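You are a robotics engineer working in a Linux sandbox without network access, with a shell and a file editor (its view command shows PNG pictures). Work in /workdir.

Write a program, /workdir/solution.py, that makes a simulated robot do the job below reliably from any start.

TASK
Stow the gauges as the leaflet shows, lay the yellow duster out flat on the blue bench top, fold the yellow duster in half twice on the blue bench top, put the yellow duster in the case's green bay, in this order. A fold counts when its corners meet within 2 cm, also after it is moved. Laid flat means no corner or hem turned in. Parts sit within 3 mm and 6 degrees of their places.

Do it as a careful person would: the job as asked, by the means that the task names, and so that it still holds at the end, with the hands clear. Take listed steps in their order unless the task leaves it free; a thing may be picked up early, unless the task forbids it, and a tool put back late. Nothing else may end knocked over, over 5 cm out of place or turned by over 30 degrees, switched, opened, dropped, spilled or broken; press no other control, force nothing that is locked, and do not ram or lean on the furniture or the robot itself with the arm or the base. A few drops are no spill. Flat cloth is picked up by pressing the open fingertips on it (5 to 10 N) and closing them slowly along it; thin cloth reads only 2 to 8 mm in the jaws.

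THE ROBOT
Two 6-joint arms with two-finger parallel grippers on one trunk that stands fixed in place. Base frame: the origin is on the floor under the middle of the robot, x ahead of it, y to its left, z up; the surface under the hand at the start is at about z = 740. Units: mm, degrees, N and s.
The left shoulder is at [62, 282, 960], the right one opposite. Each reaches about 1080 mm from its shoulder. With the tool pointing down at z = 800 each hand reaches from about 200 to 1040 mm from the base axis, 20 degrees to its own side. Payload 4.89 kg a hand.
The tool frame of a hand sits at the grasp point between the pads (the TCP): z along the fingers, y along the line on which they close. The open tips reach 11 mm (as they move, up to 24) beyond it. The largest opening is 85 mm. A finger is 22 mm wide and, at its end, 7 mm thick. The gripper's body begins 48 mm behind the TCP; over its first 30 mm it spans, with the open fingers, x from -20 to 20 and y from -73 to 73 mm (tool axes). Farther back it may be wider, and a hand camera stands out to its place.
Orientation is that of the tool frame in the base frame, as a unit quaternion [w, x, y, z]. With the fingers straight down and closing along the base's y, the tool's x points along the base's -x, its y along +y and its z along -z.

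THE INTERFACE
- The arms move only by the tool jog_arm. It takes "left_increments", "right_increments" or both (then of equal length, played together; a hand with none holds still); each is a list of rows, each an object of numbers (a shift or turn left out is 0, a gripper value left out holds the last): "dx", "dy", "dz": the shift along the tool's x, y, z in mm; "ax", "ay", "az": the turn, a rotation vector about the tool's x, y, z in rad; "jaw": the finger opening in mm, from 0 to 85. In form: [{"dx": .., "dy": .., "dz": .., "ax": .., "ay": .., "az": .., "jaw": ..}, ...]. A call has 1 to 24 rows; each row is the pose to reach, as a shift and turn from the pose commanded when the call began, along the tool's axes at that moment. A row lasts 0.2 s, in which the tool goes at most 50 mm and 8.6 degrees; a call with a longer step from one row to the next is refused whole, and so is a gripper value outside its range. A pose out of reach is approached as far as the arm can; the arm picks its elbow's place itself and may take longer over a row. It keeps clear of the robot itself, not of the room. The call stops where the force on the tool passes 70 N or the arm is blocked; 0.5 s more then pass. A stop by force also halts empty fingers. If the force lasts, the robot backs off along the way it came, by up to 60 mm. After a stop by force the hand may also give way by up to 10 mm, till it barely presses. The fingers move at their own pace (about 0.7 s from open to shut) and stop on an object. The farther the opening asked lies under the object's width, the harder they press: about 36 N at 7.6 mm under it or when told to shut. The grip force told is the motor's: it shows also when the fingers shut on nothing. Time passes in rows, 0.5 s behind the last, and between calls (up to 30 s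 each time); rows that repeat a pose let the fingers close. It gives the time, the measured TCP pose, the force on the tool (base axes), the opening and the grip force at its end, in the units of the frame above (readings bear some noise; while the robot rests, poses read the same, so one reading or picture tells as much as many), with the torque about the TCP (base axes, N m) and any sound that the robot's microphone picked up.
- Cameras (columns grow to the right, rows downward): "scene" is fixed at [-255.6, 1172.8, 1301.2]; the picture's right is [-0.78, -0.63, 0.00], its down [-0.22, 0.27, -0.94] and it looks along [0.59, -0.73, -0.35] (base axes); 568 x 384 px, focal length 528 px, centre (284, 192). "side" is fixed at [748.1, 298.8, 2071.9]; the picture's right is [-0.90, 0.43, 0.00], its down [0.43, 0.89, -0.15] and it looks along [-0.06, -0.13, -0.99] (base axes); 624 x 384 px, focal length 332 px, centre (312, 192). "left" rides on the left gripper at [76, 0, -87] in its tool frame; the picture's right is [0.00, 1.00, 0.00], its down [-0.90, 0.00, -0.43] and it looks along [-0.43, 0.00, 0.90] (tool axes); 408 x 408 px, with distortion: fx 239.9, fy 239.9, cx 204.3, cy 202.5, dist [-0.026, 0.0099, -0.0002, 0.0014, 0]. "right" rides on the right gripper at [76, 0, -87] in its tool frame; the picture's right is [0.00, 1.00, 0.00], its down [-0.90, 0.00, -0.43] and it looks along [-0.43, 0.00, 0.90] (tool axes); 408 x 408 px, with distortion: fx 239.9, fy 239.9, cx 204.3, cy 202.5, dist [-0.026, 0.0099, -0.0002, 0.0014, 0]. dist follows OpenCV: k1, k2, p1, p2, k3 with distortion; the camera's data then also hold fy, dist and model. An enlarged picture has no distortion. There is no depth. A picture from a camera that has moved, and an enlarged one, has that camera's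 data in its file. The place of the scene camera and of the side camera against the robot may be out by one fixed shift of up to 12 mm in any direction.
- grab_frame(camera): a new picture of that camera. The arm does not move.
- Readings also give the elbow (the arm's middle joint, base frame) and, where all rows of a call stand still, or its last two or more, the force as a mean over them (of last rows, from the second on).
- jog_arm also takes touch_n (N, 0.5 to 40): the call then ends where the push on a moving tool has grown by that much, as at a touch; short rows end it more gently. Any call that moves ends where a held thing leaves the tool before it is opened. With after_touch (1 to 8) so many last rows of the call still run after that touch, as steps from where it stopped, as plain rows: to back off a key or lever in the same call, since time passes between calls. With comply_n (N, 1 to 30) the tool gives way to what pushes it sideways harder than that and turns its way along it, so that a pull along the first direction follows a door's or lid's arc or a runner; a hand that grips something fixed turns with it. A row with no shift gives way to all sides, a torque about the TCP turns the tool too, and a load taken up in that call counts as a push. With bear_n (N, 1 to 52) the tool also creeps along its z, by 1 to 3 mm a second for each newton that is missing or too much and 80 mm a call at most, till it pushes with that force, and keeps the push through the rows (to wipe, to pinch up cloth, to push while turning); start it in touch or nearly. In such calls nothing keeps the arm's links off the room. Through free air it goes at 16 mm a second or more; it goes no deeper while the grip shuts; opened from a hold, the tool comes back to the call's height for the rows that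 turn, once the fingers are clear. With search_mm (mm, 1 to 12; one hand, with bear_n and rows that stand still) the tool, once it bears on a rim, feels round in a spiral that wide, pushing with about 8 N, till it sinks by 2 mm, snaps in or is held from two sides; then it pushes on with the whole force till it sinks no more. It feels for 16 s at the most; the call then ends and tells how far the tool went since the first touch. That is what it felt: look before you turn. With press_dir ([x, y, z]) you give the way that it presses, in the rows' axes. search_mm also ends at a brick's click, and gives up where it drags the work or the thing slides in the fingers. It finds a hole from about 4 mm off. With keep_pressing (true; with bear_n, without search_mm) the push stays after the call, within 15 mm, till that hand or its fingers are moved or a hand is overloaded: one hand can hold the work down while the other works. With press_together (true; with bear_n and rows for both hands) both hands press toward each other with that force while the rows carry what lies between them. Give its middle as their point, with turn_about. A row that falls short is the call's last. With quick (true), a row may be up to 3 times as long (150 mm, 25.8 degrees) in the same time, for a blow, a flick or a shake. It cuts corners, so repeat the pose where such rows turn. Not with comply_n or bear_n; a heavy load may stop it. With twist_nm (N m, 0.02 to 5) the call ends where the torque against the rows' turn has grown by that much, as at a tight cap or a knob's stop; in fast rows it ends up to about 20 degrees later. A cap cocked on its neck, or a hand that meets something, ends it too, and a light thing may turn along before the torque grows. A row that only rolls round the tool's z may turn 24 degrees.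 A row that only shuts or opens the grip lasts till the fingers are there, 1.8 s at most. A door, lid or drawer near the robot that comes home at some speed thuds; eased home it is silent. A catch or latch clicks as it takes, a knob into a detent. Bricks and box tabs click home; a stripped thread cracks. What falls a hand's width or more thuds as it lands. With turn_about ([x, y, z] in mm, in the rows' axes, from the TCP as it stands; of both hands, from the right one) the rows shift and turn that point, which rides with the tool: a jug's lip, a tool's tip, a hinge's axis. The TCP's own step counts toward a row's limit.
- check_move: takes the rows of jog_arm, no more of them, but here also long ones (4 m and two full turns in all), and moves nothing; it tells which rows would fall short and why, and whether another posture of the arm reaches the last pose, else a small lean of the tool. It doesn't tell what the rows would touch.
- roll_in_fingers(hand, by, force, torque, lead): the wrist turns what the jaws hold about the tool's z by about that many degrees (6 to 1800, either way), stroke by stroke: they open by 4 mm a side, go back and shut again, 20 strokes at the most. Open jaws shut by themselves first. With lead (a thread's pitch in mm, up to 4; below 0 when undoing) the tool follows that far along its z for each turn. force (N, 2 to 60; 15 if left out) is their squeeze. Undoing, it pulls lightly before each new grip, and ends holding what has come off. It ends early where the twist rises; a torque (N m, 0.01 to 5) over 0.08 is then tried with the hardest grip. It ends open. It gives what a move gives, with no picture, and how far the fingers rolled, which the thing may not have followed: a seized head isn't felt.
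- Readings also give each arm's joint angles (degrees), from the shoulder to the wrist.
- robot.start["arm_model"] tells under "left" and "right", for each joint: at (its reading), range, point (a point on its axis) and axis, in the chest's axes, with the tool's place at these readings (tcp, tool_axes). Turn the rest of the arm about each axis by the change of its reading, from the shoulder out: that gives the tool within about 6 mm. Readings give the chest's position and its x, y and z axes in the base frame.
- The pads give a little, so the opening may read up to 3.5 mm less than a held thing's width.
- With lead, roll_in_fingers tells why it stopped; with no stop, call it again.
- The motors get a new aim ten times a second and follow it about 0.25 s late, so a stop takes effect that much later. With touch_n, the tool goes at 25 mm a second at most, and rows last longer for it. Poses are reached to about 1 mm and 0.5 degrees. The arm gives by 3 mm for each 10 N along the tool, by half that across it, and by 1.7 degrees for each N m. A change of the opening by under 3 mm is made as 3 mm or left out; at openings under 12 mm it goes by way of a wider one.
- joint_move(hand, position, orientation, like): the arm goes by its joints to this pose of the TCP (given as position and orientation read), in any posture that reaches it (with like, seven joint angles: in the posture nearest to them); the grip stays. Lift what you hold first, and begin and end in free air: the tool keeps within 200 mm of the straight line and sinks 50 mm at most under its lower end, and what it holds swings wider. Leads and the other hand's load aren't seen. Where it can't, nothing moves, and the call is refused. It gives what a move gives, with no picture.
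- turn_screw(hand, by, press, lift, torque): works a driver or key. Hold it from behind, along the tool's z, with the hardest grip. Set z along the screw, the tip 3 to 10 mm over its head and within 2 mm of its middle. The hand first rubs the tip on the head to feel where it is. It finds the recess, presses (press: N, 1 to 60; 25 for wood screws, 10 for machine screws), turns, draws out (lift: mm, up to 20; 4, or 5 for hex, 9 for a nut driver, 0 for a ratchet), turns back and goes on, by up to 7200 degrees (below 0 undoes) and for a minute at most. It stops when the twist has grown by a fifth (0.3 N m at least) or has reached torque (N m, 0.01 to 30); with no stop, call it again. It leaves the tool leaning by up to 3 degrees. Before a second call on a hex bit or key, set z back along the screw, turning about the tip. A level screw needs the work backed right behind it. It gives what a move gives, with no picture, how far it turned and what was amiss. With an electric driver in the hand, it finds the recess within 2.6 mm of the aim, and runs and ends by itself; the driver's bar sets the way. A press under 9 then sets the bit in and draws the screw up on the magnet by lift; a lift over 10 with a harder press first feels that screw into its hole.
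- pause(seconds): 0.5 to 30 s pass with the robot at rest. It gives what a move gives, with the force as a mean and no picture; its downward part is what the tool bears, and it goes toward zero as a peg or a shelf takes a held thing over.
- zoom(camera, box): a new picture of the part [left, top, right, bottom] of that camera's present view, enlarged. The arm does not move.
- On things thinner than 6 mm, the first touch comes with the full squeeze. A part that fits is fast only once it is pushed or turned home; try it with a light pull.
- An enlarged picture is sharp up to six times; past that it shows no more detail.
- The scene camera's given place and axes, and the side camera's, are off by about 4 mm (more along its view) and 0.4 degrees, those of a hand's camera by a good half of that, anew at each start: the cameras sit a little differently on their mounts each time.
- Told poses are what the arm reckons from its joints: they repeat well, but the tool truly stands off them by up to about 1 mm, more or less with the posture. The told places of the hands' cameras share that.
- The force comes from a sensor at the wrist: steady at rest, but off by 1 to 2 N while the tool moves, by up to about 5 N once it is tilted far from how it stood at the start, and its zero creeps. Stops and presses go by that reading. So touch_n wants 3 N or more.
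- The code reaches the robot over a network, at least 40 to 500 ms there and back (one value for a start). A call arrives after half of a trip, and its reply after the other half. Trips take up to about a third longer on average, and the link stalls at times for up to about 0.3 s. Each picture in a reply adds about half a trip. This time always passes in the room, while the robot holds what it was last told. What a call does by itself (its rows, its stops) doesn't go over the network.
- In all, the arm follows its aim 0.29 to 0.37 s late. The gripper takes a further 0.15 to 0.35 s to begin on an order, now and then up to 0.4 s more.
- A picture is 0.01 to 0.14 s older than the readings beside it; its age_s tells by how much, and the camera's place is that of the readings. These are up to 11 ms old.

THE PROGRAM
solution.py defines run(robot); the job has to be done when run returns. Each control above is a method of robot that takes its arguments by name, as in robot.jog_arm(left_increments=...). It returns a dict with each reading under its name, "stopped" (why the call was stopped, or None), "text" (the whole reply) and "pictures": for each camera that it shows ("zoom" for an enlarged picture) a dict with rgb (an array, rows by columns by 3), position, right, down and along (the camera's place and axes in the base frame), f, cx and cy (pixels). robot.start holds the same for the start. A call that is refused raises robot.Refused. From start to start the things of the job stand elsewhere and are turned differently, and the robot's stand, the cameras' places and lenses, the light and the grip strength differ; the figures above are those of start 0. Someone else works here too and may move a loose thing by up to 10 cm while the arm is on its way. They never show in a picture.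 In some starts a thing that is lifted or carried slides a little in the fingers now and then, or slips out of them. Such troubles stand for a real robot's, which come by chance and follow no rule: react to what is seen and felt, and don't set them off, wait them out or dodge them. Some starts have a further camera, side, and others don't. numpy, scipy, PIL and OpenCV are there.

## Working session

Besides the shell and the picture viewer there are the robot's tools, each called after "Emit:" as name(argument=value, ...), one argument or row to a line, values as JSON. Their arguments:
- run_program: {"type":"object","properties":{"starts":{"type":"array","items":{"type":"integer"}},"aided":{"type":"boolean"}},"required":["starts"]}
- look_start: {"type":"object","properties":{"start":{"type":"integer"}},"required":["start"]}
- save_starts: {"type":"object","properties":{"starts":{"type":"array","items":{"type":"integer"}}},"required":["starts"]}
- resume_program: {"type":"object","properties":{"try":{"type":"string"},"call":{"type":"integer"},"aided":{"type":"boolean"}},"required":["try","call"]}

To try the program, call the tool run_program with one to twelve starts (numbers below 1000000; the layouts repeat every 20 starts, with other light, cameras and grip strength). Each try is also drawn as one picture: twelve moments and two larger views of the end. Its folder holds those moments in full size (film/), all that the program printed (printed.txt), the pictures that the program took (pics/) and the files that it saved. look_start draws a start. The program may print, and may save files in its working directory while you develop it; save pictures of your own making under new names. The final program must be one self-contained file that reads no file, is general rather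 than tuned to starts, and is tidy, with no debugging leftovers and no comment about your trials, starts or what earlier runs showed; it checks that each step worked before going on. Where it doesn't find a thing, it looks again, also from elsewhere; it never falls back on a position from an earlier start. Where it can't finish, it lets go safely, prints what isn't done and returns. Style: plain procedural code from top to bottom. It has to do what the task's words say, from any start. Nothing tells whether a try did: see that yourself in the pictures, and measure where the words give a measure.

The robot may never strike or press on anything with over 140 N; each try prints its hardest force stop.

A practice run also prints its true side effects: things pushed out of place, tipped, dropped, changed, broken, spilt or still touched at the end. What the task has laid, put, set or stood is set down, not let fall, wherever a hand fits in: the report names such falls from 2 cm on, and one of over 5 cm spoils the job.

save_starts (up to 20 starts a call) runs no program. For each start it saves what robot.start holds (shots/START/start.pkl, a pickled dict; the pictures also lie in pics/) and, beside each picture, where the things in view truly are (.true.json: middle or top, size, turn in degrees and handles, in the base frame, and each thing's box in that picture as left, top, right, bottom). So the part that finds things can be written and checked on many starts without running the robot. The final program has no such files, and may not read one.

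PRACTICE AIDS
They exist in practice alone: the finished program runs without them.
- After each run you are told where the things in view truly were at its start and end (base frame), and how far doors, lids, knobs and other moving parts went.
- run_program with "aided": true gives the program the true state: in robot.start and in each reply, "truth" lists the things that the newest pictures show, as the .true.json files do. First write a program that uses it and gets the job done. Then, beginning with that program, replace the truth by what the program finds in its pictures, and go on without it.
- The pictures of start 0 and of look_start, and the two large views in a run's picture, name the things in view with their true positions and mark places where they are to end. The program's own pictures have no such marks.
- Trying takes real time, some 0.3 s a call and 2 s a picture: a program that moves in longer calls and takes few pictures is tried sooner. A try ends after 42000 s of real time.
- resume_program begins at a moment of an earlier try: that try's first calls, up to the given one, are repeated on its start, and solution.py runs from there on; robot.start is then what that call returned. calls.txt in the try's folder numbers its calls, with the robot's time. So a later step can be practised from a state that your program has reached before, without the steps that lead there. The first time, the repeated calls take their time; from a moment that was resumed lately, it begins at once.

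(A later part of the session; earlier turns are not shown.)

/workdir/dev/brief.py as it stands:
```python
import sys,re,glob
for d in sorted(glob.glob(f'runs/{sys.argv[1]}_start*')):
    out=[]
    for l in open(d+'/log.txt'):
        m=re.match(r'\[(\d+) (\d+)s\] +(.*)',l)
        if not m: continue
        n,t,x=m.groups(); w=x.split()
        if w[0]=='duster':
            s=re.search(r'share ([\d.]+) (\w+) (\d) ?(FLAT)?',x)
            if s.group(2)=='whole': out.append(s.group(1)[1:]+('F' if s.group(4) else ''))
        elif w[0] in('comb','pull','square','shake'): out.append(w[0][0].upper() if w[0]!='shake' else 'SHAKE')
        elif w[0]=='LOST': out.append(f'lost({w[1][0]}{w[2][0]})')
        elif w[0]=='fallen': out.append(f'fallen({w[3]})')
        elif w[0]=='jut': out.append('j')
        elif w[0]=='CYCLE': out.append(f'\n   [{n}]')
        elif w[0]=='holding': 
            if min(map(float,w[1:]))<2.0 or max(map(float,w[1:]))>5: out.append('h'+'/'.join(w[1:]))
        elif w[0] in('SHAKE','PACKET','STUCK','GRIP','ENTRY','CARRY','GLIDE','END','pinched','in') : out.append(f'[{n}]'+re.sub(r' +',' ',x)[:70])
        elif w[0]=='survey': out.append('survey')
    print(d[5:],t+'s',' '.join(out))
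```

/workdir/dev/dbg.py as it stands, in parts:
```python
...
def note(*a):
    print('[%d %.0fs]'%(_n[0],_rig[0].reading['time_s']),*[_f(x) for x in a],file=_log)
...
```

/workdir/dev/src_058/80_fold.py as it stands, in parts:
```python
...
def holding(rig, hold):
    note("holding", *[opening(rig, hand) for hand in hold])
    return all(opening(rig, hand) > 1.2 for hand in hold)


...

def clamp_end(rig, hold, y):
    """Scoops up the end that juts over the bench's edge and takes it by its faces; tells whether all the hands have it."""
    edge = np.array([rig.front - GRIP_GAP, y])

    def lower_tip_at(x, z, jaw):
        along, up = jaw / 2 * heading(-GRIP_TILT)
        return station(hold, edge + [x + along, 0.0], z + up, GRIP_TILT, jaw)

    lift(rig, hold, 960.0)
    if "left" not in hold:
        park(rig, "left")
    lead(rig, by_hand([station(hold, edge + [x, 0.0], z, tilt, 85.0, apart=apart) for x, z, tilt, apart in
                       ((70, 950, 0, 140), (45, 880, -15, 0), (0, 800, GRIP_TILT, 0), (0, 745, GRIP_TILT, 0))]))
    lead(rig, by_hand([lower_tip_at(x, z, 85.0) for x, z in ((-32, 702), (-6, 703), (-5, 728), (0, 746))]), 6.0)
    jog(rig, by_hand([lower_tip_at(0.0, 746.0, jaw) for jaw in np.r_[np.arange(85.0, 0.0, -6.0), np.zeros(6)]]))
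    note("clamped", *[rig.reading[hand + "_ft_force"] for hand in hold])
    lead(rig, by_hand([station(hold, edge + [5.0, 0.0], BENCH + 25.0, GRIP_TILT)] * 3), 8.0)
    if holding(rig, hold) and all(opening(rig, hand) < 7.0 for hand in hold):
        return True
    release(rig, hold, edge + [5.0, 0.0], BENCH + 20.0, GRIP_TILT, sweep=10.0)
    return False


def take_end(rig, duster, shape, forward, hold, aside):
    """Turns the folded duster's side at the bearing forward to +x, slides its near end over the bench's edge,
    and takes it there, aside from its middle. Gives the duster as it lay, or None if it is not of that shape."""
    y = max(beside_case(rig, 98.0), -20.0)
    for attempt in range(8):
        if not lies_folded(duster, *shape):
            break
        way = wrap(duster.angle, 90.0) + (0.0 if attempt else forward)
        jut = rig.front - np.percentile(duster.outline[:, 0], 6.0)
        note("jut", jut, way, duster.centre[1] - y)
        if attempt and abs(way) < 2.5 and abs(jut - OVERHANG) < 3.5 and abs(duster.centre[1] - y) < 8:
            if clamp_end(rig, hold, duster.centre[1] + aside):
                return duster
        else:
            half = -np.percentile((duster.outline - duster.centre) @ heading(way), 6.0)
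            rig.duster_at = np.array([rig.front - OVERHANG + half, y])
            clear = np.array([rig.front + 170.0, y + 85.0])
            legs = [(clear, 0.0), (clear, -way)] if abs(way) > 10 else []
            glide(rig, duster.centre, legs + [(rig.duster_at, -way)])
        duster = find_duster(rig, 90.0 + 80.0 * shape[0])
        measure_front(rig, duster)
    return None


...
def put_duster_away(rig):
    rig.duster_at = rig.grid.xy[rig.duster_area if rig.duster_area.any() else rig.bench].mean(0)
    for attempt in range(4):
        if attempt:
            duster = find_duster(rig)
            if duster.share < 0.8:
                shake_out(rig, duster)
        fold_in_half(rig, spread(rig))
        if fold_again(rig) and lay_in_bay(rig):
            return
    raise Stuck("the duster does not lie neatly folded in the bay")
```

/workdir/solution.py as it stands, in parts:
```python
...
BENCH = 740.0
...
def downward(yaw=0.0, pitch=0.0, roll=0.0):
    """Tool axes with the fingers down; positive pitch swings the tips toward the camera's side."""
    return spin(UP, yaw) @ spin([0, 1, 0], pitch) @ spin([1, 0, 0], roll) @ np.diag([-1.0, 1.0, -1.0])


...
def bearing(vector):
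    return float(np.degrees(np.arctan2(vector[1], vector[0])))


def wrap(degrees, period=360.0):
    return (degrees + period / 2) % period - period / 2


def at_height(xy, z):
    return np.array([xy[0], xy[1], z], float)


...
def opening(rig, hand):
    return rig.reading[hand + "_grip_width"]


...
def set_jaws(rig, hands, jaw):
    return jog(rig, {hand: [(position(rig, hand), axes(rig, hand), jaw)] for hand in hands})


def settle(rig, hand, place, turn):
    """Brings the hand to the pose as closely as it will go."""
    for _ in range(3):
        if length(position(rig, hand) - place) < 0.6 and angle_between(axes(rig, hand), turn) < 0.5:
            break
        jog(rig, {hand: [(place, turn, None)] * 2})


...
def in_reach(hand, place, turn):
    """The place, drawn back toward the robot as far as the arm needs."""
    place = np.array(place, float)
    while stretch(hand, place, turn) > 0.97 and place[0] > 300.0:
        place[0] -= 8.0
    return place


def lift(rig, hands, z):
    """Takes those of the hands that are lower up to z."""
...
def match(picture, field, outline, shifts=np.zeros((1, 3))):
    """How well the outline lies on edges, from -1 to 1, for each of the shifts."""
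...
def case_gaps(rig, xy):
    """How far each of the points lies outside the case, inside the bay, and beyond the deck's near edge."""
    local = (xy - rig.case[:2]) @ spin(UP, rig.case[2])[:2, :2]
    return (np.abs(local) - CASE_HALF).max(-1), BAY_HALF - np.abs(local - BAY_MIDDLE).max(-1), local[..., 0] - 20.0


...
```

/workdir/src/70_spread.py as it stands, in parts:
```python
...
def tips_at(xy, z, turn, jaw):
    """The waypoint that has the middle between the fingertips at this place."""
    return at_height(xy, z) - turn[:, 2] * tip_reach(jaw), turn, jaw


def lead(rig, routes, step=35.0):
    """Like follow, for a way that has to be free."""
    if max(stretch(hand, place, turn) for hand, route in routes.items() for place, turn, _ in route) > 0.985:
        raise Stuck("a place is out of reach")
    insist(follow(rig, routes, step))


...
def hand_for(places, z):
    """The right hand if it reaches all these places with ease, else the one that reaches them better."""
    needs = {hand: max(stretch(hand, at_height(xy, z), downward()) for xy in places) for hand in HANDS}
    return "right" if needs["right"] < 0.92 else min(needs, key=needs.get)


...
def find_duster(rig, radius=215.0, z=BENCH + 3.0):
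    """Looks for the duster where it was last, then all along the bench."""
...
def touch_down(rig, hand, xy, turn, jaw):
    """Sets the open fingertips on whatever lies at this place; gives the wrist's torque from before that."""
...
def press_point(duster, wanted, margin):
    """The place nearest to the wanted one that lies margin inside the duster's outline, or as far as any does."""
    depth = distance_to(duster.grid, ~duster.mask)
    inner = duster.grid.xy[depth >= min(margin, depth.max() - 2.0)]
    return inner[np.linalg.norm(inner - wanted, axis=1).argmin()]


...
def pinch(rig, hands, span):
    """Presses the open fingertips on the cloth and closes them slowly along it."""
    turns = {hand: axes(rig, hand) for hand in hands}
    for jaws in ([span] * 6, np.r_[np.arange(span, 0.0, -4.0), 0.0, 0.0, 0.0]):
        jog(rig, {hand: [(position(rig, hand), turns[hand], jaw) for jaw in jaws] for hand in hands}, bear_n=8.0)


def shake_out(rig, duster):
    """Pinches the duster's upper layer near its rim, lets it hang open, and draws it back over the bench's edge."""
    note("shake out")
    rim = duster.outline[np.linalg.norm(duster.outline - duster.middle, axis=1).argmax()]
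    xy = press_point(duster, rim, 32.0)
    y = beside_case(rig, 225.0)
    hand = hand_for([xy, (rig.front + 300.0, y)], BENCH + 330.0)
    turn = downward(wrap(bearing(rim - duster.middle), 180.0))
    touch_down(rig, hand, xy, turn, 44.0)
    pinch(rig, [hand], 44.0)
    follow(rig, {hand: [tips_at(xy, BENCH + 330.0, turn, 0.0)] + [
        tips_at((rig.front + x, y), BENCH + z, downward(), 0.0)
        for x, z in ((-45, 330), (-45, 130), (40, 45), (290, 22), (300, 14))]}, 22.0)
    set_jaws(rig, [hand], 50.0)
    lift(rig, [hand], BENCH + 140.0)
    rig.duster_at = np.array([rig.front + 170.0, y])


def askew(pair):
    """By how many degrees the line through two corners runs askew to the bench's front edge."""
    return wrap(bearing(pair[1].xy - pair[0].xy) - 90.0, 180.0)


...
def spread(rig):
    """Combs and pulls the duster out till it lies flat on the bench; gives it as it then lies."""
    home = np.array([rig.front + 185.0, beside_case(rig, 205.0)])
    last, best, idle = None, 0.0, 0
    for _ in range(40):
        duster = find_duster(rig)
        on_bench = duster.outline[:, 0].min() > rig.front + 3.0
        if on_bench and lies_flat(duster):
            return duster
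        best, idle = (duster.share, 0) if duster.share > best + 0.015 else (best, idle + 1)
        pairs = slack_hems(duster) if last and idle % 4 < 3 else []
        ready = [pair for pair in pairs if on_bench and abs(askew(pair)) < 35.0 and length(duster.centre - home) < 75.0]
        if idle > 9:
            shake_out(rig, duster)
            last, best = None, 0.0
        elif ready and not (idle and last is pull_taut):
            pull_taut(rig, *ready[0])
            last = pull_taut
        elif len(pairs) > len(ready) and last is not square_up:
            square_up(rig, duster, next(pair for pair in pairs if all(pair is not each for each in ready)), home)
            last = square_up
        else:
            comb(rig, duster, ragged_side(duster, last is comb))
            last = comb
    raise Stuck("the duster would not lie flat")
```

Emit:
run_program(
  starts=[120,122,123,126,129,130],
  aided=true,
)

```text
start 120: the program ran to its end; ended at 1674 s after 765 calls; force stops 0; side effects: none; picture: runs/061_start120/film.png
truly, at the start (base frame, mm): small setting ring middle [951.0, -281.0, 748.0], turned 18.0 degrees; small master plug middle [671.0, 100.0, 762.0], turned -42.0 degrees; middle setting ring middle [690.0, -266.0, 748.0], turned 68.0 degrees; middle master plug middle [533.0, 42.0, 762.0], turned -50.0 degrees; large setting ring middle [712.0, -359.0, 748.0], turned -179.0 degrees; large master plug middle [598.0, 218.0, 762.0], turned -51.0 degrees; small vee block middle [839.0, 69.0, 755.0], turned -6.0 degrees; small vee block middle [755.0, 74.0, 755.0], turned 121.0 degrees; cylinder square middle [672.0, 142.0, 763.0], turned 0.0 degrees; yellow duster middle [698.0, 438.0, 754.0], its own corners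 [[749.0, 485.0, 742.0], [801.0, 394.0, 763.0], [651.0, 297.0, 741.0], [611.0, 515.0, 741.0]], 42% lying open; blue bench top top [800.0, 90.0, 740.0], turned -90.0 degrees; case's green bay top [594.0, -120.0, 750.0], turned -90.0 degrees; wooden case middle [665.0, -120.0, 757.0], turned -90.0 degrees
truly, at the end (base frame, mm): small setting ring middle [717.0, -56.0, 770.0], turned -11.0 degrees; small master plug middle [812.0, -58.0, 772.0], turned 48.0 degrees; middle setting ring middle [717.0, -116.0, 770.0], turned 99.0 degrees; middle master plug middle [812.0, -120.0, 772.0], turned -47.0 degrees; large setting ring middle [717.0, -182.0, 770.0], turned -179.0 degrees; large master plug middle [812.0, -182.0, 772.0], turned -51.0 degrees; small vee block middle [766.0, -86.0, 765.0], turned 90.0 degrees; small vee block middle [767.0, -154.0, 765.0], turned 90.0 degrees; cylinder square middle [767.0, -198.0, 773.0], turned 1.0 degrees; yellow duster middle [676.0, 230.0, 743.0], its own corners [[641.0, 382.0, 750.0], [738.0, 325.0, 741.0], [650.0, 54.0, 741.0], [731.0, 116.0, 747.0]], 49% lying open; blue bench top top [800.0, 90.0, 740.0], turned -90.0 degrees; case's green bay top [594.0, -120.0, 750.0], turned -90.0 degrees; wooden case middle [665.0, -120.0, 757.0], turned -90.0 degrees; leaflet middle [1024.0, -12.0, 873.0], turned -92.0 degrees

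start 122: the program ran to its end; ended at 1814 s after 779 calls; force stops 0; side effects: none; picture: runs/061_start122/film.png
truly, at the start (base frame, mm): small setting ring middle [357.0, -471.0, 748.0], turned 126.0 degrees; small master plug middle [652.0, -37.0, 762.0], turned -32.0 degrees; middle setting ring middle [677.0, -417.0, 748.0], turned -143.0 degrees; middle master plug middle [782.0, 44.0, 762.0], turned 101.0 degrees; large setting ring middle [460.0, -417.0, 748.0], turned -4.0 degrees; large master plug middle [658.0, 90.0, 762.0], turned -133.0 degrees; small vee block middle [746.0, -66.0, 755.0], turned -91.0 degrees; small vee block middle [555.0, -51.0, 755.0], turned 112.0 degrees; cylinder square middle [484.0, -98.0, 763.0], turned 71.0 degrees; yellow duster middle [455.0, 289.0, 756.0], its own corners [[487.0, 356.0, 741.0], [539.0, 242.0, 749.0], [470.0, 154.0, 741.0], [343.0, 365.0, 741.0]], 42% lying open; blue bench top top [650.0, -60.0, 740.0], turned -90.0 degrees; case's green bay top [443.0, -270.0, 750.0], turned -90.0 degrees; wooden case middle [515.0, -270.0, 757.0], turned -90.0 degrees; leaflet middle [881.0, -286.0, 873.0], turned -89.0 degrees
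truly, at the end (base frame, mm): small setting ring middle [568.0, -206.0, 770.0], turned 126.0 degrees; small master plug middle [663.0, -208.0, 772.0], turned -31.0 degrees; middle setting ring middle [568.0, -266.0, 770.0], turned -113.0 degrees; middle master plug middle [663.0, -270.0, 772.0], turned 100.0 degrees; large setting ring middle [568.0, -332.0, 770.0], turned 41.0 degrees; large master plug middle [663.0, -332.0, 772.0], turned -134.0 degrees; small vee block middle [617.0, -236.0, 765.0], turned -90.0 degrees; small vee block middle [617.0, -304.0, 765.0], turned 90.0 degrees; cylinder square middle [617.0, -348.0, 773.0], turned 70.0 degrees; yellow duster middle [550.0, 59.0, 749.0], its own corners [[488.0, -41.0, 745.0], [639.0, -42.0, 756.0], [534.0, 29.0, 741.0], [628.0, 93.0, 741.0]], 34% lying open; blue bench top top [650.0, -60.0, 740.0], turned -90.0 degrees; case's green bay top [444.0, -270.0, 750.0], turned -90.0 degrees; wooden case middle [516.0, -270.0, 757.0], turned -90.0 degrees

start 123: the program ran to its end; ended at 2734 s after 1086 calls; force stops 1, the hardest at 70 N; side effects: gc case tipped; gc case on the floor; gc ring0 on the floor; gc plug0 on the floor; gc ring1 on the floor; gc plug1 on the floor; picture: runs/061_start123/film.png
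truly, at the start (base frame, mm): small setting ring middle [886.0, -508.0, 748.0], turned -129.0 degrees; small master plug middle [924.0, 7.0, 762.0], turned 84.0 degrees; middle setting ring middle [767.0, -399.0, 748.0], turned 41.0 degrees; middle master plug middle [755.0, -51.0, 762.0], turned -165.0 degrees; large setting ring middle [917.0, -386.0, 748.0], turned -139.0 degrees; large master plug middle [585.0, 101.0, 762.0], turned 139.0 degrees; small vee block middle [878.0, 87.0, 755.0], turned 28.0 degrees; small vee block middle [847.0, 3.0, 755.0], turned 30.0 degrees; cylinder square middle [652.0, -16.0, 763.0], turned 32.0 degrees; yellow duster middle [685.0, 361.0, 757.0], its own corners [[695.0, 430.0, 741.0], [768.0, 355.0, 751.0], [741.0, 236.0, 741.0], [610.0, 389.0, 741.0]], 34% lying open; blue bench top top [850.0, -10.0, 740.0], turned -90.0 degrees; case's green bay top [656.0, -227.0, 750.0], turned -90.0 degrees; wooden case middle [728.0, -226.0, 757.0], turned -90.0 degrees
truly, at the end (base frame, mm):

start 126: the program ran to its end; ended at 3218 s after 1355 calls; force stops 0; side effects: none; picture: runs/061_start126/film.png
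truly, at the start (base frame, mm): small setting ring middle [756.0, -338.0, 748.0], turned -141.0 degrees; small master plug middle [690.0, 47.0, 762.0], turned 13.0 degrees; middle setting ring middle [591.0, -418.0, 748.0], turned -70.0 degrees; middle master plug middle [766.0, 48.0, 762.0], turned 90.0 degrees; large setting ring middle [851.0, -337.0, 748.0], turned -168.0 degrees; large master plug middle [568.0, 29.0, 762.0], turned -10.0 degrees; small vee block middle [626.0, 14.0, 755.0], turned 18.0 degrees; small vee block middle [656.0, 128.0, 755.0], turned -72.0 degrees; cylinder square middle [688.0, 181.0, 763.0], turned 135.0 degrees; yellow duster middle [630.0, 411.0, 754.0], its own corners [[686.0, 475.0, 741.0], [710.0, 356.0, 746.0], [607.0, 268.0, 741.0], [510.0, 503.0, 741.0]], 45% lying open; blue bench top top [750.0, 40.0, 740.0], turned -90.0 degrees; case's green bay top [570.0, -160.0, 750.0], turned -88.0 degrees; wooden case middle [641.0, -157.0, 757.0], turned -88.0 degrees
truly, at the end (base frame, mm): small setting ring middle [691.0, -91.0, 770.0], turned -142.0 degrees; small master plug middle [786.0, -90.0, 772.0], turned 13.0 degrees; middle setting ring middle [693.0, -151.0, 770.0], turned -70.0 degrees; middle master plug middle [789.0, -151.0, 772.0], turned 90.0 degrees; large setting ring middle [696.0, -217.0, 770.0], turned -168.0 degrees; large master plug middle [791.0, -213.0, 772.0], turned -11.0 degrees; small vee block middle [741.0, -119.0, 765.0], turned 92.0 degrees; small vee block middle [744.0, -187.0, 765.0], turned -87.0 degrees; cylinder square middle [746.0, -231.0, 773.0], turned 120.0 degrees; yellow duster middle [624.0, 208.0, 746.0], its own corners [[661.0, 32.0, 741.0], [684.0, 205.0, 745.0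], [654.0, 191.0, 753.0], [695.0, 314.0, 741.0]], 40% lying open; blue bench top top [750.0, 40.0, 740.0], turned -90.0 degrees; case's green bay top [570.0, -160.0, 750.0], turned -88.0 degrees; wooden case middle [642.0, -157.0, 757.0], turned -88.0 degrees; leaflet middle [947.0, -3.0, 873.0], turned -96.0 degrees

start 129: the program ran to its end; ended at 2797 s after 1235 calls; force stops 0; side effects: none; picture: runs/061_start129/film.png
truly, at the start (base frame, mm): small setting ring middle [522.0, -381.0, 748.0], turned -94.0 degrees; small master plug middle [781.0, -261.0, 762.0], turned 179.0 degrees; middle setting ring middle [704.0, -77.0, 748.0], turned -78.0 degrees; middle master plug middle [788.0, -60.0, 762.0], turned 43.0 degrees; large setting ring middle [702.0, -403.0, 748.0], turned 41.0 degrees; large master plug middle [621.0, -71.0, 762.0], turned 115.0 degrees; small vee block middle [712.0, 68.0, 755.0], turned 20.0 degrees; small vee block middle [625.0, 64.0, 755.0], turned 123.0 degrees; cylinder square middle [507.0, -35.0, 763.0], turned 32.0 degrees; yellow duster middle [632.0, 335.0, 754.0], its own corners [[673.0, 406.0, 741.0], [693.0, 323.0, 748.0], [646.0, 191.0, 741.0], [491.0, 367.0, 741.0]], 43% lying open; blue bench top top [700.0, -10.0, 740.0], turned -90.0 degrees; case's green bay top [493.0, -220.0, 750.0], turned -90.0 degrees; wooden case middle [565.0, -220.0, 757.0], turned -90.0 degrees; leaflet middle [928.0, -141.0, 873.0], turned -91.0 degrees
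truly, at the end (base frame, mm): small setting ring middle [617.0, -156.0, 770.0], turned -99.0 degrees; small master plug middle [712.0, -158.0, 772.0], turned 179.0 degrees; middle setting ring middle [617.0, -216.0, 770.0], turned -78.0 degrees; middle master plug middle [713.0, -220.0, 772.0], turned 44.0 degrees; large setting ring middle [618.0, -282.0, 770.0], turned 95.0 degrees; large master plug middle [713.0, -282.0, 772.0], turned 115.0 degrees; small vee block middle [667.0, -254.0, 765.0], turned 90.0 degrees; small vee block middle [666.0, -186.0, 765.0], turned 91.0 degrees; cylinder square middle [667.0, -298.0, 773.0], turned 32.0 degrees; yellow duster middle [569.0, 90.0, 743.0], its own corners [[396.0, -28.0, 748.0], [644.0, 102.0, 742.0], [688.0, 246.0, 741.0], [679.0, -41.0, 741.0]], 70% lying open; blue bench top top [700.0, -10.0, 740.0], turned -90.0 degrees; case's green bay top [494.0, -220.0, 750.0], turned -90.0 degrees; wooden case middle [565.0, -220.0, 757.0], turned -90.0 degrees; leaflet middle [928.0, -141.0, 873.0], turned -91.0 degrees

start 130: the program ran to its end; ended at 1647 s after 720 calls; force stops 0; side effects: gc duster on the floor; picture: runs/061_start130/film.png
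truly, at the start (base frame, mm): small setting ring middle [727.0, -362.0, 748.0], turned -158.0 degrees; small master plug middle [556.0, -84.0, 762.0], turned 21.0 degrees; middle setting ring middle [786.0, -272.0, 748.0], turned -39.0 degrees; middle master plug middle [491.0, -71.0, 762.0], turned -105.0 degrees; large setting ring middle [635.0, -513.0, 748.0], turned 117.0 degrees; large master plug middle [689.0, 90.0, 762.0], turned -153.0 degrees; small vee block middle [774.0, -47.0, 755.0], turned -116.0 degrees; small vee block middle [499.0, 37.0, 755.0], turned -168.0 degrees; cylinder square middle [638.0, -63.0, 763.0], turned -112.0 degrees; yellow duster middle [560.0, 357.0, 754.0], its own corners [[590.0, 425.0, 741.0], [656.0, 367.0, 748.0], [596.0, 218.0, 741.0], [395.0, 365.0, 741.0]], 50% lying open; blue bench top top [700.0, -10.0, 740.0], turned -90.0 degrees; case's green bay top [493.0, -220.0, 750.0], turned -90.0 degrees; wooden case middle [565.0, -220.0, 757.0], turned -90.0 degrees; leaflet middle [935.0, -149.0, 873.0], turned -91.0 degrees
truly, at the end (base frame, mm): small setting ring middle [617.0, -156.0, 770.0], turned -113.0 degrees; small master plug middle [712.0, -158.0, 772.0], turned 22.0 degrees; middle setting ring middle [617.0, -216.0, 770.0], turned -38.0 degrees; middle master plug middle [712.0, -220.0, 772.0], turned -105.0 degrees; large setting ring middle [617.0, -282.0, 770.0], turned 117.0 degrees; large master plug middle [712.0, -282.0, 772.0], turned -153.0 degrees; small vee block middle [667.0, -186.0, 765.0], turned -90.0 degrees; small vee block middle [666.0, -254.0, 765.0], turned -90.0 degrees; cylinder square middle [666.0, -298.0, 773.0], turned -112.0 degrees; yellow duster middle [359.0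, 103.0, 10.0], its own corners [[347.0, 142.0, 1.0], [237.0, 118.0, 4.0], [287.0, 190.0, 1.0], [395.0, 140.0, 1.0]], 32% lying open; blue bench top top [700.0, -10.0, 740.0], turned -90.0 degrees; case's green bay top [494.0, -220.0, 750.0], turned -90.0 degrees; wooden case middle [565.0, -220.0, 757.0], turned -90.0 degrees
truly, parts that move: bar lathe emergency stop switch slides from 0 (shut) to 12 (open) mm: 0 at the start, 0 to 0 on the way, 0 at the end
```

```bash
cd /workdir && python3 dev/brief.py 061
```

```text
061_start120 1674s survey [69]GRIP FAILED 6.0 [0.05 0.16 0.32] None 
   [215] .41 C .61 S .6 P .89 P .99F .51 j .51 j .26 [292]PACKET True [148.23 147.11] 0.26 True gap 14.04 [292]SHAKE heap [298]pinched 0.0 
   [302] .25 C .26 C .26 C .26 C .26 C .26 C .26 C .26 C .26 C .26 C .26 SHAKE .4 C .4 C .4 C .41 C .4 C .5 C .49 C .5 C .49 C .5 C .5 C .5 C .49 C .5 C .49 C .5 SHAKE .41 C .41 P .43 C .46 C .46 C .47 S .47 C .48 S .47 P .47 S .47 C .47 S .46 C [765]STUCK the duster would not lie flat
061_start122 1813s survey [93]GRIP FAILED 18.8 [-0.31 -0.39 -0.04] None 
   [182] .41 C .68 S .7 P .73 C .96 S .97 P .99F .51 j .51 j .26 [283]PACKET True [147.08 147.03] 0.26 True gap 9.27 [283]SHAKE middle [288]pinched 2.4 
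   [292] .32 C .33 C .34 S .34 C .33 C .34 S .33 P .32 C .32 C .32 C .33 C .33 C .33 C .36 C .37 C .38 C .39 C .39 C .39 C .39 C .39 C .39 C .39 C .39 C .39 C .39 SHAKE .25 C .28 C .3 C .29 C .3 C .3 C .3 C .3 C .3 C .31 C .31 C .31 C .32 C .32 C [779]STUCK the duster would not lie flat
061_start123 2734s survey 
   [209] .34 C .45 C .49 C .69 C .9 P .98F .51 j .51 j .26 [315]PACKET True [148.39 147.14] 0.26 True gap 9.95 [315]SHAKE heap [321]pinched 1.2 
   [325] .27 C .26 C .27 C .27 C .27 C .27 C .27 C .27 C .27 C .27 C .27 SHAKE .54 C .6 S .61 P .7 C .68 C .69 C .7 C .72 C .74 C .95 P .0F .51 j .51 j .27 j .27 j .27 [687]in bay 79.57 .29 [689]PACKET True [155.44 153.4 ] 0.29 True gap 11.36 [689]SHAKE middle [695]pinched 4.8 
   [697] .21 C .21 C .21 C .22 C .23 C .22 C .23 C .24 C .23 C .23 C .27 C .32 C .36 C .29 C .29 C .28 C .36 C .31 C .33 C .33 C .39 C .38 C .35 C .28 C .22 C .25 C [1068]GLIDE left [-12.34 -1.42 11.8 ] [-35.8, 4.2, 22.3] fell short [1069]GLIDE left [-216.7 -0.22 7.9 ] [-26.8, 8.4, 20.6] stopped in row 4 (le [1086]STUCK the duster was not found
061_start126 3218s survey 
   [159] .44 C .87 S .86 C .87 P .99F .51 j .51 j .27 [244]PACKET True [149.35 147.01] 0.27 True gap 10.05 [244]SHAKE heap [250]pinched 2.3 
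   [254] .22 C .26 C .3 S .32 P .42 C .5 S .56 P .6 P .59 S .6 P .68 P .7 S .71 P .73 P .71 S .73 P .76 S .79 P .81 P .83 S .82 P .86 S .8 P .82 S .8 C .92 C .99F .51 j .51 j .51 j .27 j .27 j .27 j .27 [588]in bay 79.91 .29 [590]PACKET True [159. 156.88] 0.29 True gap 14.7 [590]SHAKE middle [596]pinched 2.1 
   [601] .38 C .42 S .42 P .48 P .47 C .48 P .48 C .49 P .49 C .49 P .49 C .5 P .5 C .56 P .46 C .62 P .65 P .65 S .66 P .67 S .67 C .63 C .0F .51 j .51 j .26 [850]PACKET True [148.11 147.31] 0.26 True gap 9.38 [850]SHAKE drag [856]pinched 1.2 
   [861] .36 C .36 C .34 C .36 C .34 C .36 C .34 C .36 C .34 C .35 C .34 SHAKE .4 C .41 C .41 C .42 C .41 C .42 C .41 C .42 C .41 C .42 C .41 C .42 C .41 C .42 SHAKE .4 C .42 C .43 C .43 C .43 C .44 C .43 C .44 C .43 C .43 C .43 C .44 C .43 SHAKE .34 C .39 C [1355]STUCK the duster would not lie flat
061_start129 2797s survey lost(lr) 
   [176] .42 C .66 S .66 P .87 P .98 P .99F .51 j .51 j .26 [263]PACKET True [148.19 144.48] 0.26 True gap 5.92 [263]SHAKE heap [269]pinched 3.0 
   [273] .2 C .21 C .27 S .27 P .31 C .33 C .35 C .35 C .35 C .35 C .34 C .35 C .35 C .35 C .35 C .35 C .35 C .35 C .35 SHAKE .39 C .4 C .41 C .42 C .42 C .44 C .46 C .46 C .49 C .48 C .48 C .59 P .58 C .61 C .69 C .86 P .95 S .93 P .98F .51 j .51 j .26 j .27 j .26 [769]in bay 79.11 .28 [771]PACKET True [155.26 154.2 ] 0.28 True gap 12.69 [771]SHAKE middle [777]pinched 1.1 
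   [782] .27 C .32 C .33 C .35 C .37 C .43 S .43 P .43 C .43 C .55 C .62 C .62 C .62 C .61 C .62 C .62 C .61 C .61 C .61 C .62 C .61 SHAKE .21 C .24 C .25 C .26 C .25 C .26 C .25 C .26 C .25 C .26 C .25 C .26 C .25 C .26 SHAKE .37 C .5 C .67 C .67 C .68 C [1235]STUCK the duster would not lie flat
061_start130 1647s survey 
   [171] .49 C .8 C .83 P .95 P .98F .51 j .51 j .26 [257]PACKET True [149.11 145.79] 0.26 True gap 9.22 [257]SHAKE heap [263]pinched 2.2 
   [267] .22 C .27 C .29 C .33 C .33 C .47 C .8 C .99F .51 j .51 j .51 j .26 j .27 j .27 [426]in bay 79.81 .29 [428]PACKET True [158.02 157.94] 0.29 True gap 15.65 [428]SHAKE middle [434]pinched 3.0 
   [439] .35 C .39 C .41 C .41 P .47 C .47 C .49 P .49 C .49 C .52 P .51 C .57 P .57 S .57 P .57 C .57 C .65 C .69 P .91 S .92 P .99F .51 j .51 j .51 j .26 [697]PACKET True [151.68 146.07] 0.26 True gap 12.73 [697]SHAKE drag [703]pinched 1.1 
   [705] [720]STUCK the duster was not found
```

```bash
cd /workdir; for d in runs/054_start* runs/058_start* runs/061_start*; do echo -n "${d#runs/}: "; grep -E "\] (holding|clamped|jut)" $d/log.txt | awk '$3=="holding"{printf "%s/%s ",$4,$5} $3=="clamped"{printf "| "}' ; echo; done | cut -c1-250
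```

```text
054_start80: 3.3/2.7 2.7/2.7 | 13.5/3.3 13.5/3.3 | 2.1/ 2.1/ 2.1/ 
054_start82: 2.7/2.7 2.7/2.7 | 3.3/3.3 3.3/3.3 
054_start83: 
054_start85: 2.9/2.9 2.9/2.9 | 2.5/2.5 2.5/2.5 | 4.0/ 4.0/ 4.0/ 
054_start88: 2.8/2.8 2.8/2.3 | 2.3/2.3 2.3/2.3 | 3.9/ 3.9/ 3.9/ 
054_start91: 2.4/2.4 2.4/2.4 | 3.2/3.2 2.8/3.2 | 2.8/ 2.8/ 2.8/ 
054_start96: 2.9/2.4 2.9/2.4 | 2.9/2.9 2.9/2.9 | 4.5/ 4.5/ 4.5/ 
054_start98: 2.3/2.7 2.7/2.7 | 3.1/14.0 3.1/14.4 
058_start101: 
058_start104: 2.7/2.3 2.7/2.3 | 2.3/2.3 2.3/2.3 | 3.9/ 3.9/ 3.9/ 
058_start107: 2.9/2.9 2.9/2.9 | 2.5/2.9 2.5/2.9 | 4.0/ 4.0/ 4.0/ 
058_start112: 
058_start114: 2.4/2.9 2.4/2.9 | 2.4/2.4 2.4/2.9 | 4.0/ 4.4/ 4.4/ 
058_start115: 2.9/2.9 2.9/2.9 | 2.6/2.9 2.6/2.9 | 4.5/ 4.5/ 4.5/ 
058_start117: 2.4/2.7 2.4/2.7 | 2.4/2.4 2.4/2.4 | 3.9/ 3.9/ 3.9/ 
058_start119: 2.8/2.8 2.8/2.8 | 2.5/2.5 2.5/2.5 | 4.0/ 4.0/ 4.0/ 
061_start120: 2.8/3.2 2.8/2.8 | 2.8/2.8 2.8/2.8 
061_start122: 2.8/2.8 2.8/2.8 | 2.4/2.8 2.8/2.8 
061_start123: 2.4/2.4 2.4/2.4 | 2.9/2.9 2.9/2.9 3.1/2.4 2.9/2.4 | 2.9/2.9 2.9/2.9 | 4.3/ 4.3/ 4.3/ 
061_start126: 2.8/2.8 2.8/2.8 | 2.3/2.8 2.3/2.8 2.8/2.8 2.8/2.8 | 2.8/2.8 2.8/2.8 | 4.4/ 4.4/ 4.4/ 3.2/3.2 2.8/2.8 | 2.3/2.3 2.3/2.3 
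061_start129: 3.0/3.0 3.0/3.0 | 3.0/3.0 3.0/3.0 3.0/3.0 3.0/3.0 | 2.2/2.2 3.0/2.2 | 4.4/ 4.4/ 4.4/ 
061_start130: 3.0/2.2 3.0/2.2 | 2.2/2.2 2.2/2.2 3.3/3.3 3.0/3.3 | 3.0/3.0 3.0/3.0 | 4.4/ 4.4/ 4.4/ 3.0/3.0 3.0/3.0 | 3.0/3.0 3.0/3.0 
```

```bash
cd /workdir && python3 - <<'EOF'
def sub(f,a,b,n=1):
    s=open(f).read(); assert s.count(a)>=1,(f,a); open(f,'w').write(s.replace(a,b) if n==0 else s.replace(a,b,n))
s=open('src/70_spread.py').read()
a=s.index('def shake_out'); b=s.index('def askew')
s=s[:a]+'''def shake_out(rig, duster, home):
    """Pinches the duster's upper layer near its rim, lifts it till it hangs open, and lets it down at home."""
    rim = duster.outline[np.linalg.norm(duster.outline - duster.middle, axis=1).argmax()]
    xy = press_point(duster, rim, 32.0)
    hand = hand_for([xy, home], BENCH + 330.0)
    turn = downward(wrap(bearing(rim - duster.middle), 180.0))
    touch_down(rig, hand, xy, turn, 44.0)
    pinch(rig, [hand], 44.0)
    note("shake out", opening(rig, hand))
    if opening(rig, hand) > 1.7:
        top = in_reach(hand, at_height(xy, BENCH + 400.0), turn)
        lead(rig, {hand: [(top, turn, None)] + [tips_at(home, BENCH + z, downward(), 0.0) for z in (370.0, 30.0)]}, 22.0)
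        rig.duster_at = home
    set_jaws(rig, [hand], 50.0)
    lift(rig, [hand], BENCH + 140.0)


'''+s[b:]
s=s.replace('''        if idle > 9:
            shake_out(rig, duster)
''','''        if idle > 7 or duster.sides[0] < 175.0 or case_gaps(rig, duster.middle)[0] < 50.0:
            shake_out(rig, duster, home)
''')
open('src/70_spread.py','w').write(s)
sub('src/80_fold.py','''    for attempt in range(4):
        if attempt:
            duster = find_duster(rig)
            if duster.share < 0.8:
                shake_out(rig, duster)
        fold_in_half''','''    for _ in range(3):
        fold_in_half''')
sub('src/80_fold.py','def clamp_end(rig, hold, y):','def clamp_end(rig, hold, y, layers):')
sub('src/80_fold.py','''takes it by its faces; tells whether all the hands have it."""''','''takes it by its faces; tells whether all its layers are held."""''')
sub('src/80_fold.py','''    if holding(rig, hold) and all(opening(rig, hand) < 7.0 for hand in hold):''','''    note("holding", *[opening(rig, hand) for hand in hold])
    if all(0.85 * layers < opening(rig, hand) < 7.0 for hand in hold):''')
sub('src/80_fold.py','clamp_end(rig, hold, duster.centre[1] + aside)','clamp_end(rig, hold, duster.centre[1] + aside, 1 / np.prod(shape))')
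EOF
cat > dev/final.py <<'EOF'
import ast,glob,re
src=''.join(open(f).read() for f in sorted(glob.glob('/workdir/src/*.py')))
out=[l for l in src.split('\n') if not l.rstrip().endswith('# DEBUG') and not re.match(r'\s*(note|show|snap|show_duster|debug_start)\(',l)]
text='\n'.join(out).rstrip()+'\n'
tree=ast.parse(text)
defined={n.name for n in tree.body if isinstance(n,(ast.FunctionDef,ast.ClassDef))}|{t.id for n in tree.body if isinstance(n,ast.Assign) for t in n.targets if isinstance(t,ast.Name)}
used={n.id for n in ast.walk(tree) if isinstance(n,ast.Name) and isinstance(n.ctx,ast.Load)}
print('unused:',defined-used-{'run'})
import builtins
imported={a.asname or a.name for n in tree.body if isinstance(n,(ast.Import,ast.ImportFrom)) for a in n.names}
for f in [n for n in tree.body if isinstance(n,ast.FunctionDef)]:
    stored={n.id for n in ast.walk(f) if isinstance(n,ast.Name) and isinstance(n.ctx,ast.Store)}|{a.arg for n in ast.walk(f) if isinstance(n,ast.arguments) for a in n.args+([n.kwarg] if n.kwarg else [])}|{n.name for n in ast.walk(f) if isinstance(n,(ast.FunctionDef,ast.ExceptHandler)) and n is not f}
    loaded={n.id for n in ast.walk(f) if isinstance(n,ast.Name) and isinstance(n.ctx,ast.Load)}
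    bad=loaded-stored-defined-imported-set(dir(builtins))
    if bad: print('UNDEFINED',f.name,bad)
    if stored-loaded-{'_'}: print('unused local',f.name,stored-loaded-{'_'})
    if stored&defined: print('shadows',f.name,stored&defined)
print('long lines',sum(len(l)>125 for l in out),'max',max(map(len,out)),'lines',len(out))
open('/workdir/solution.py','w').write(text)
EOF
python3 dev/final.py; dev/build.sh dev/dbg.py
```

```text
unused: set()
shadows tip_reach {'opening'}
shadows pixels_and_normals {'run'}
shadows refine {'reaches'}
shadows fit_fallen {'reaches'}
unused local glide {'stopped'}
long lines 11 max 135 lines 1787
1908 solution.py
```

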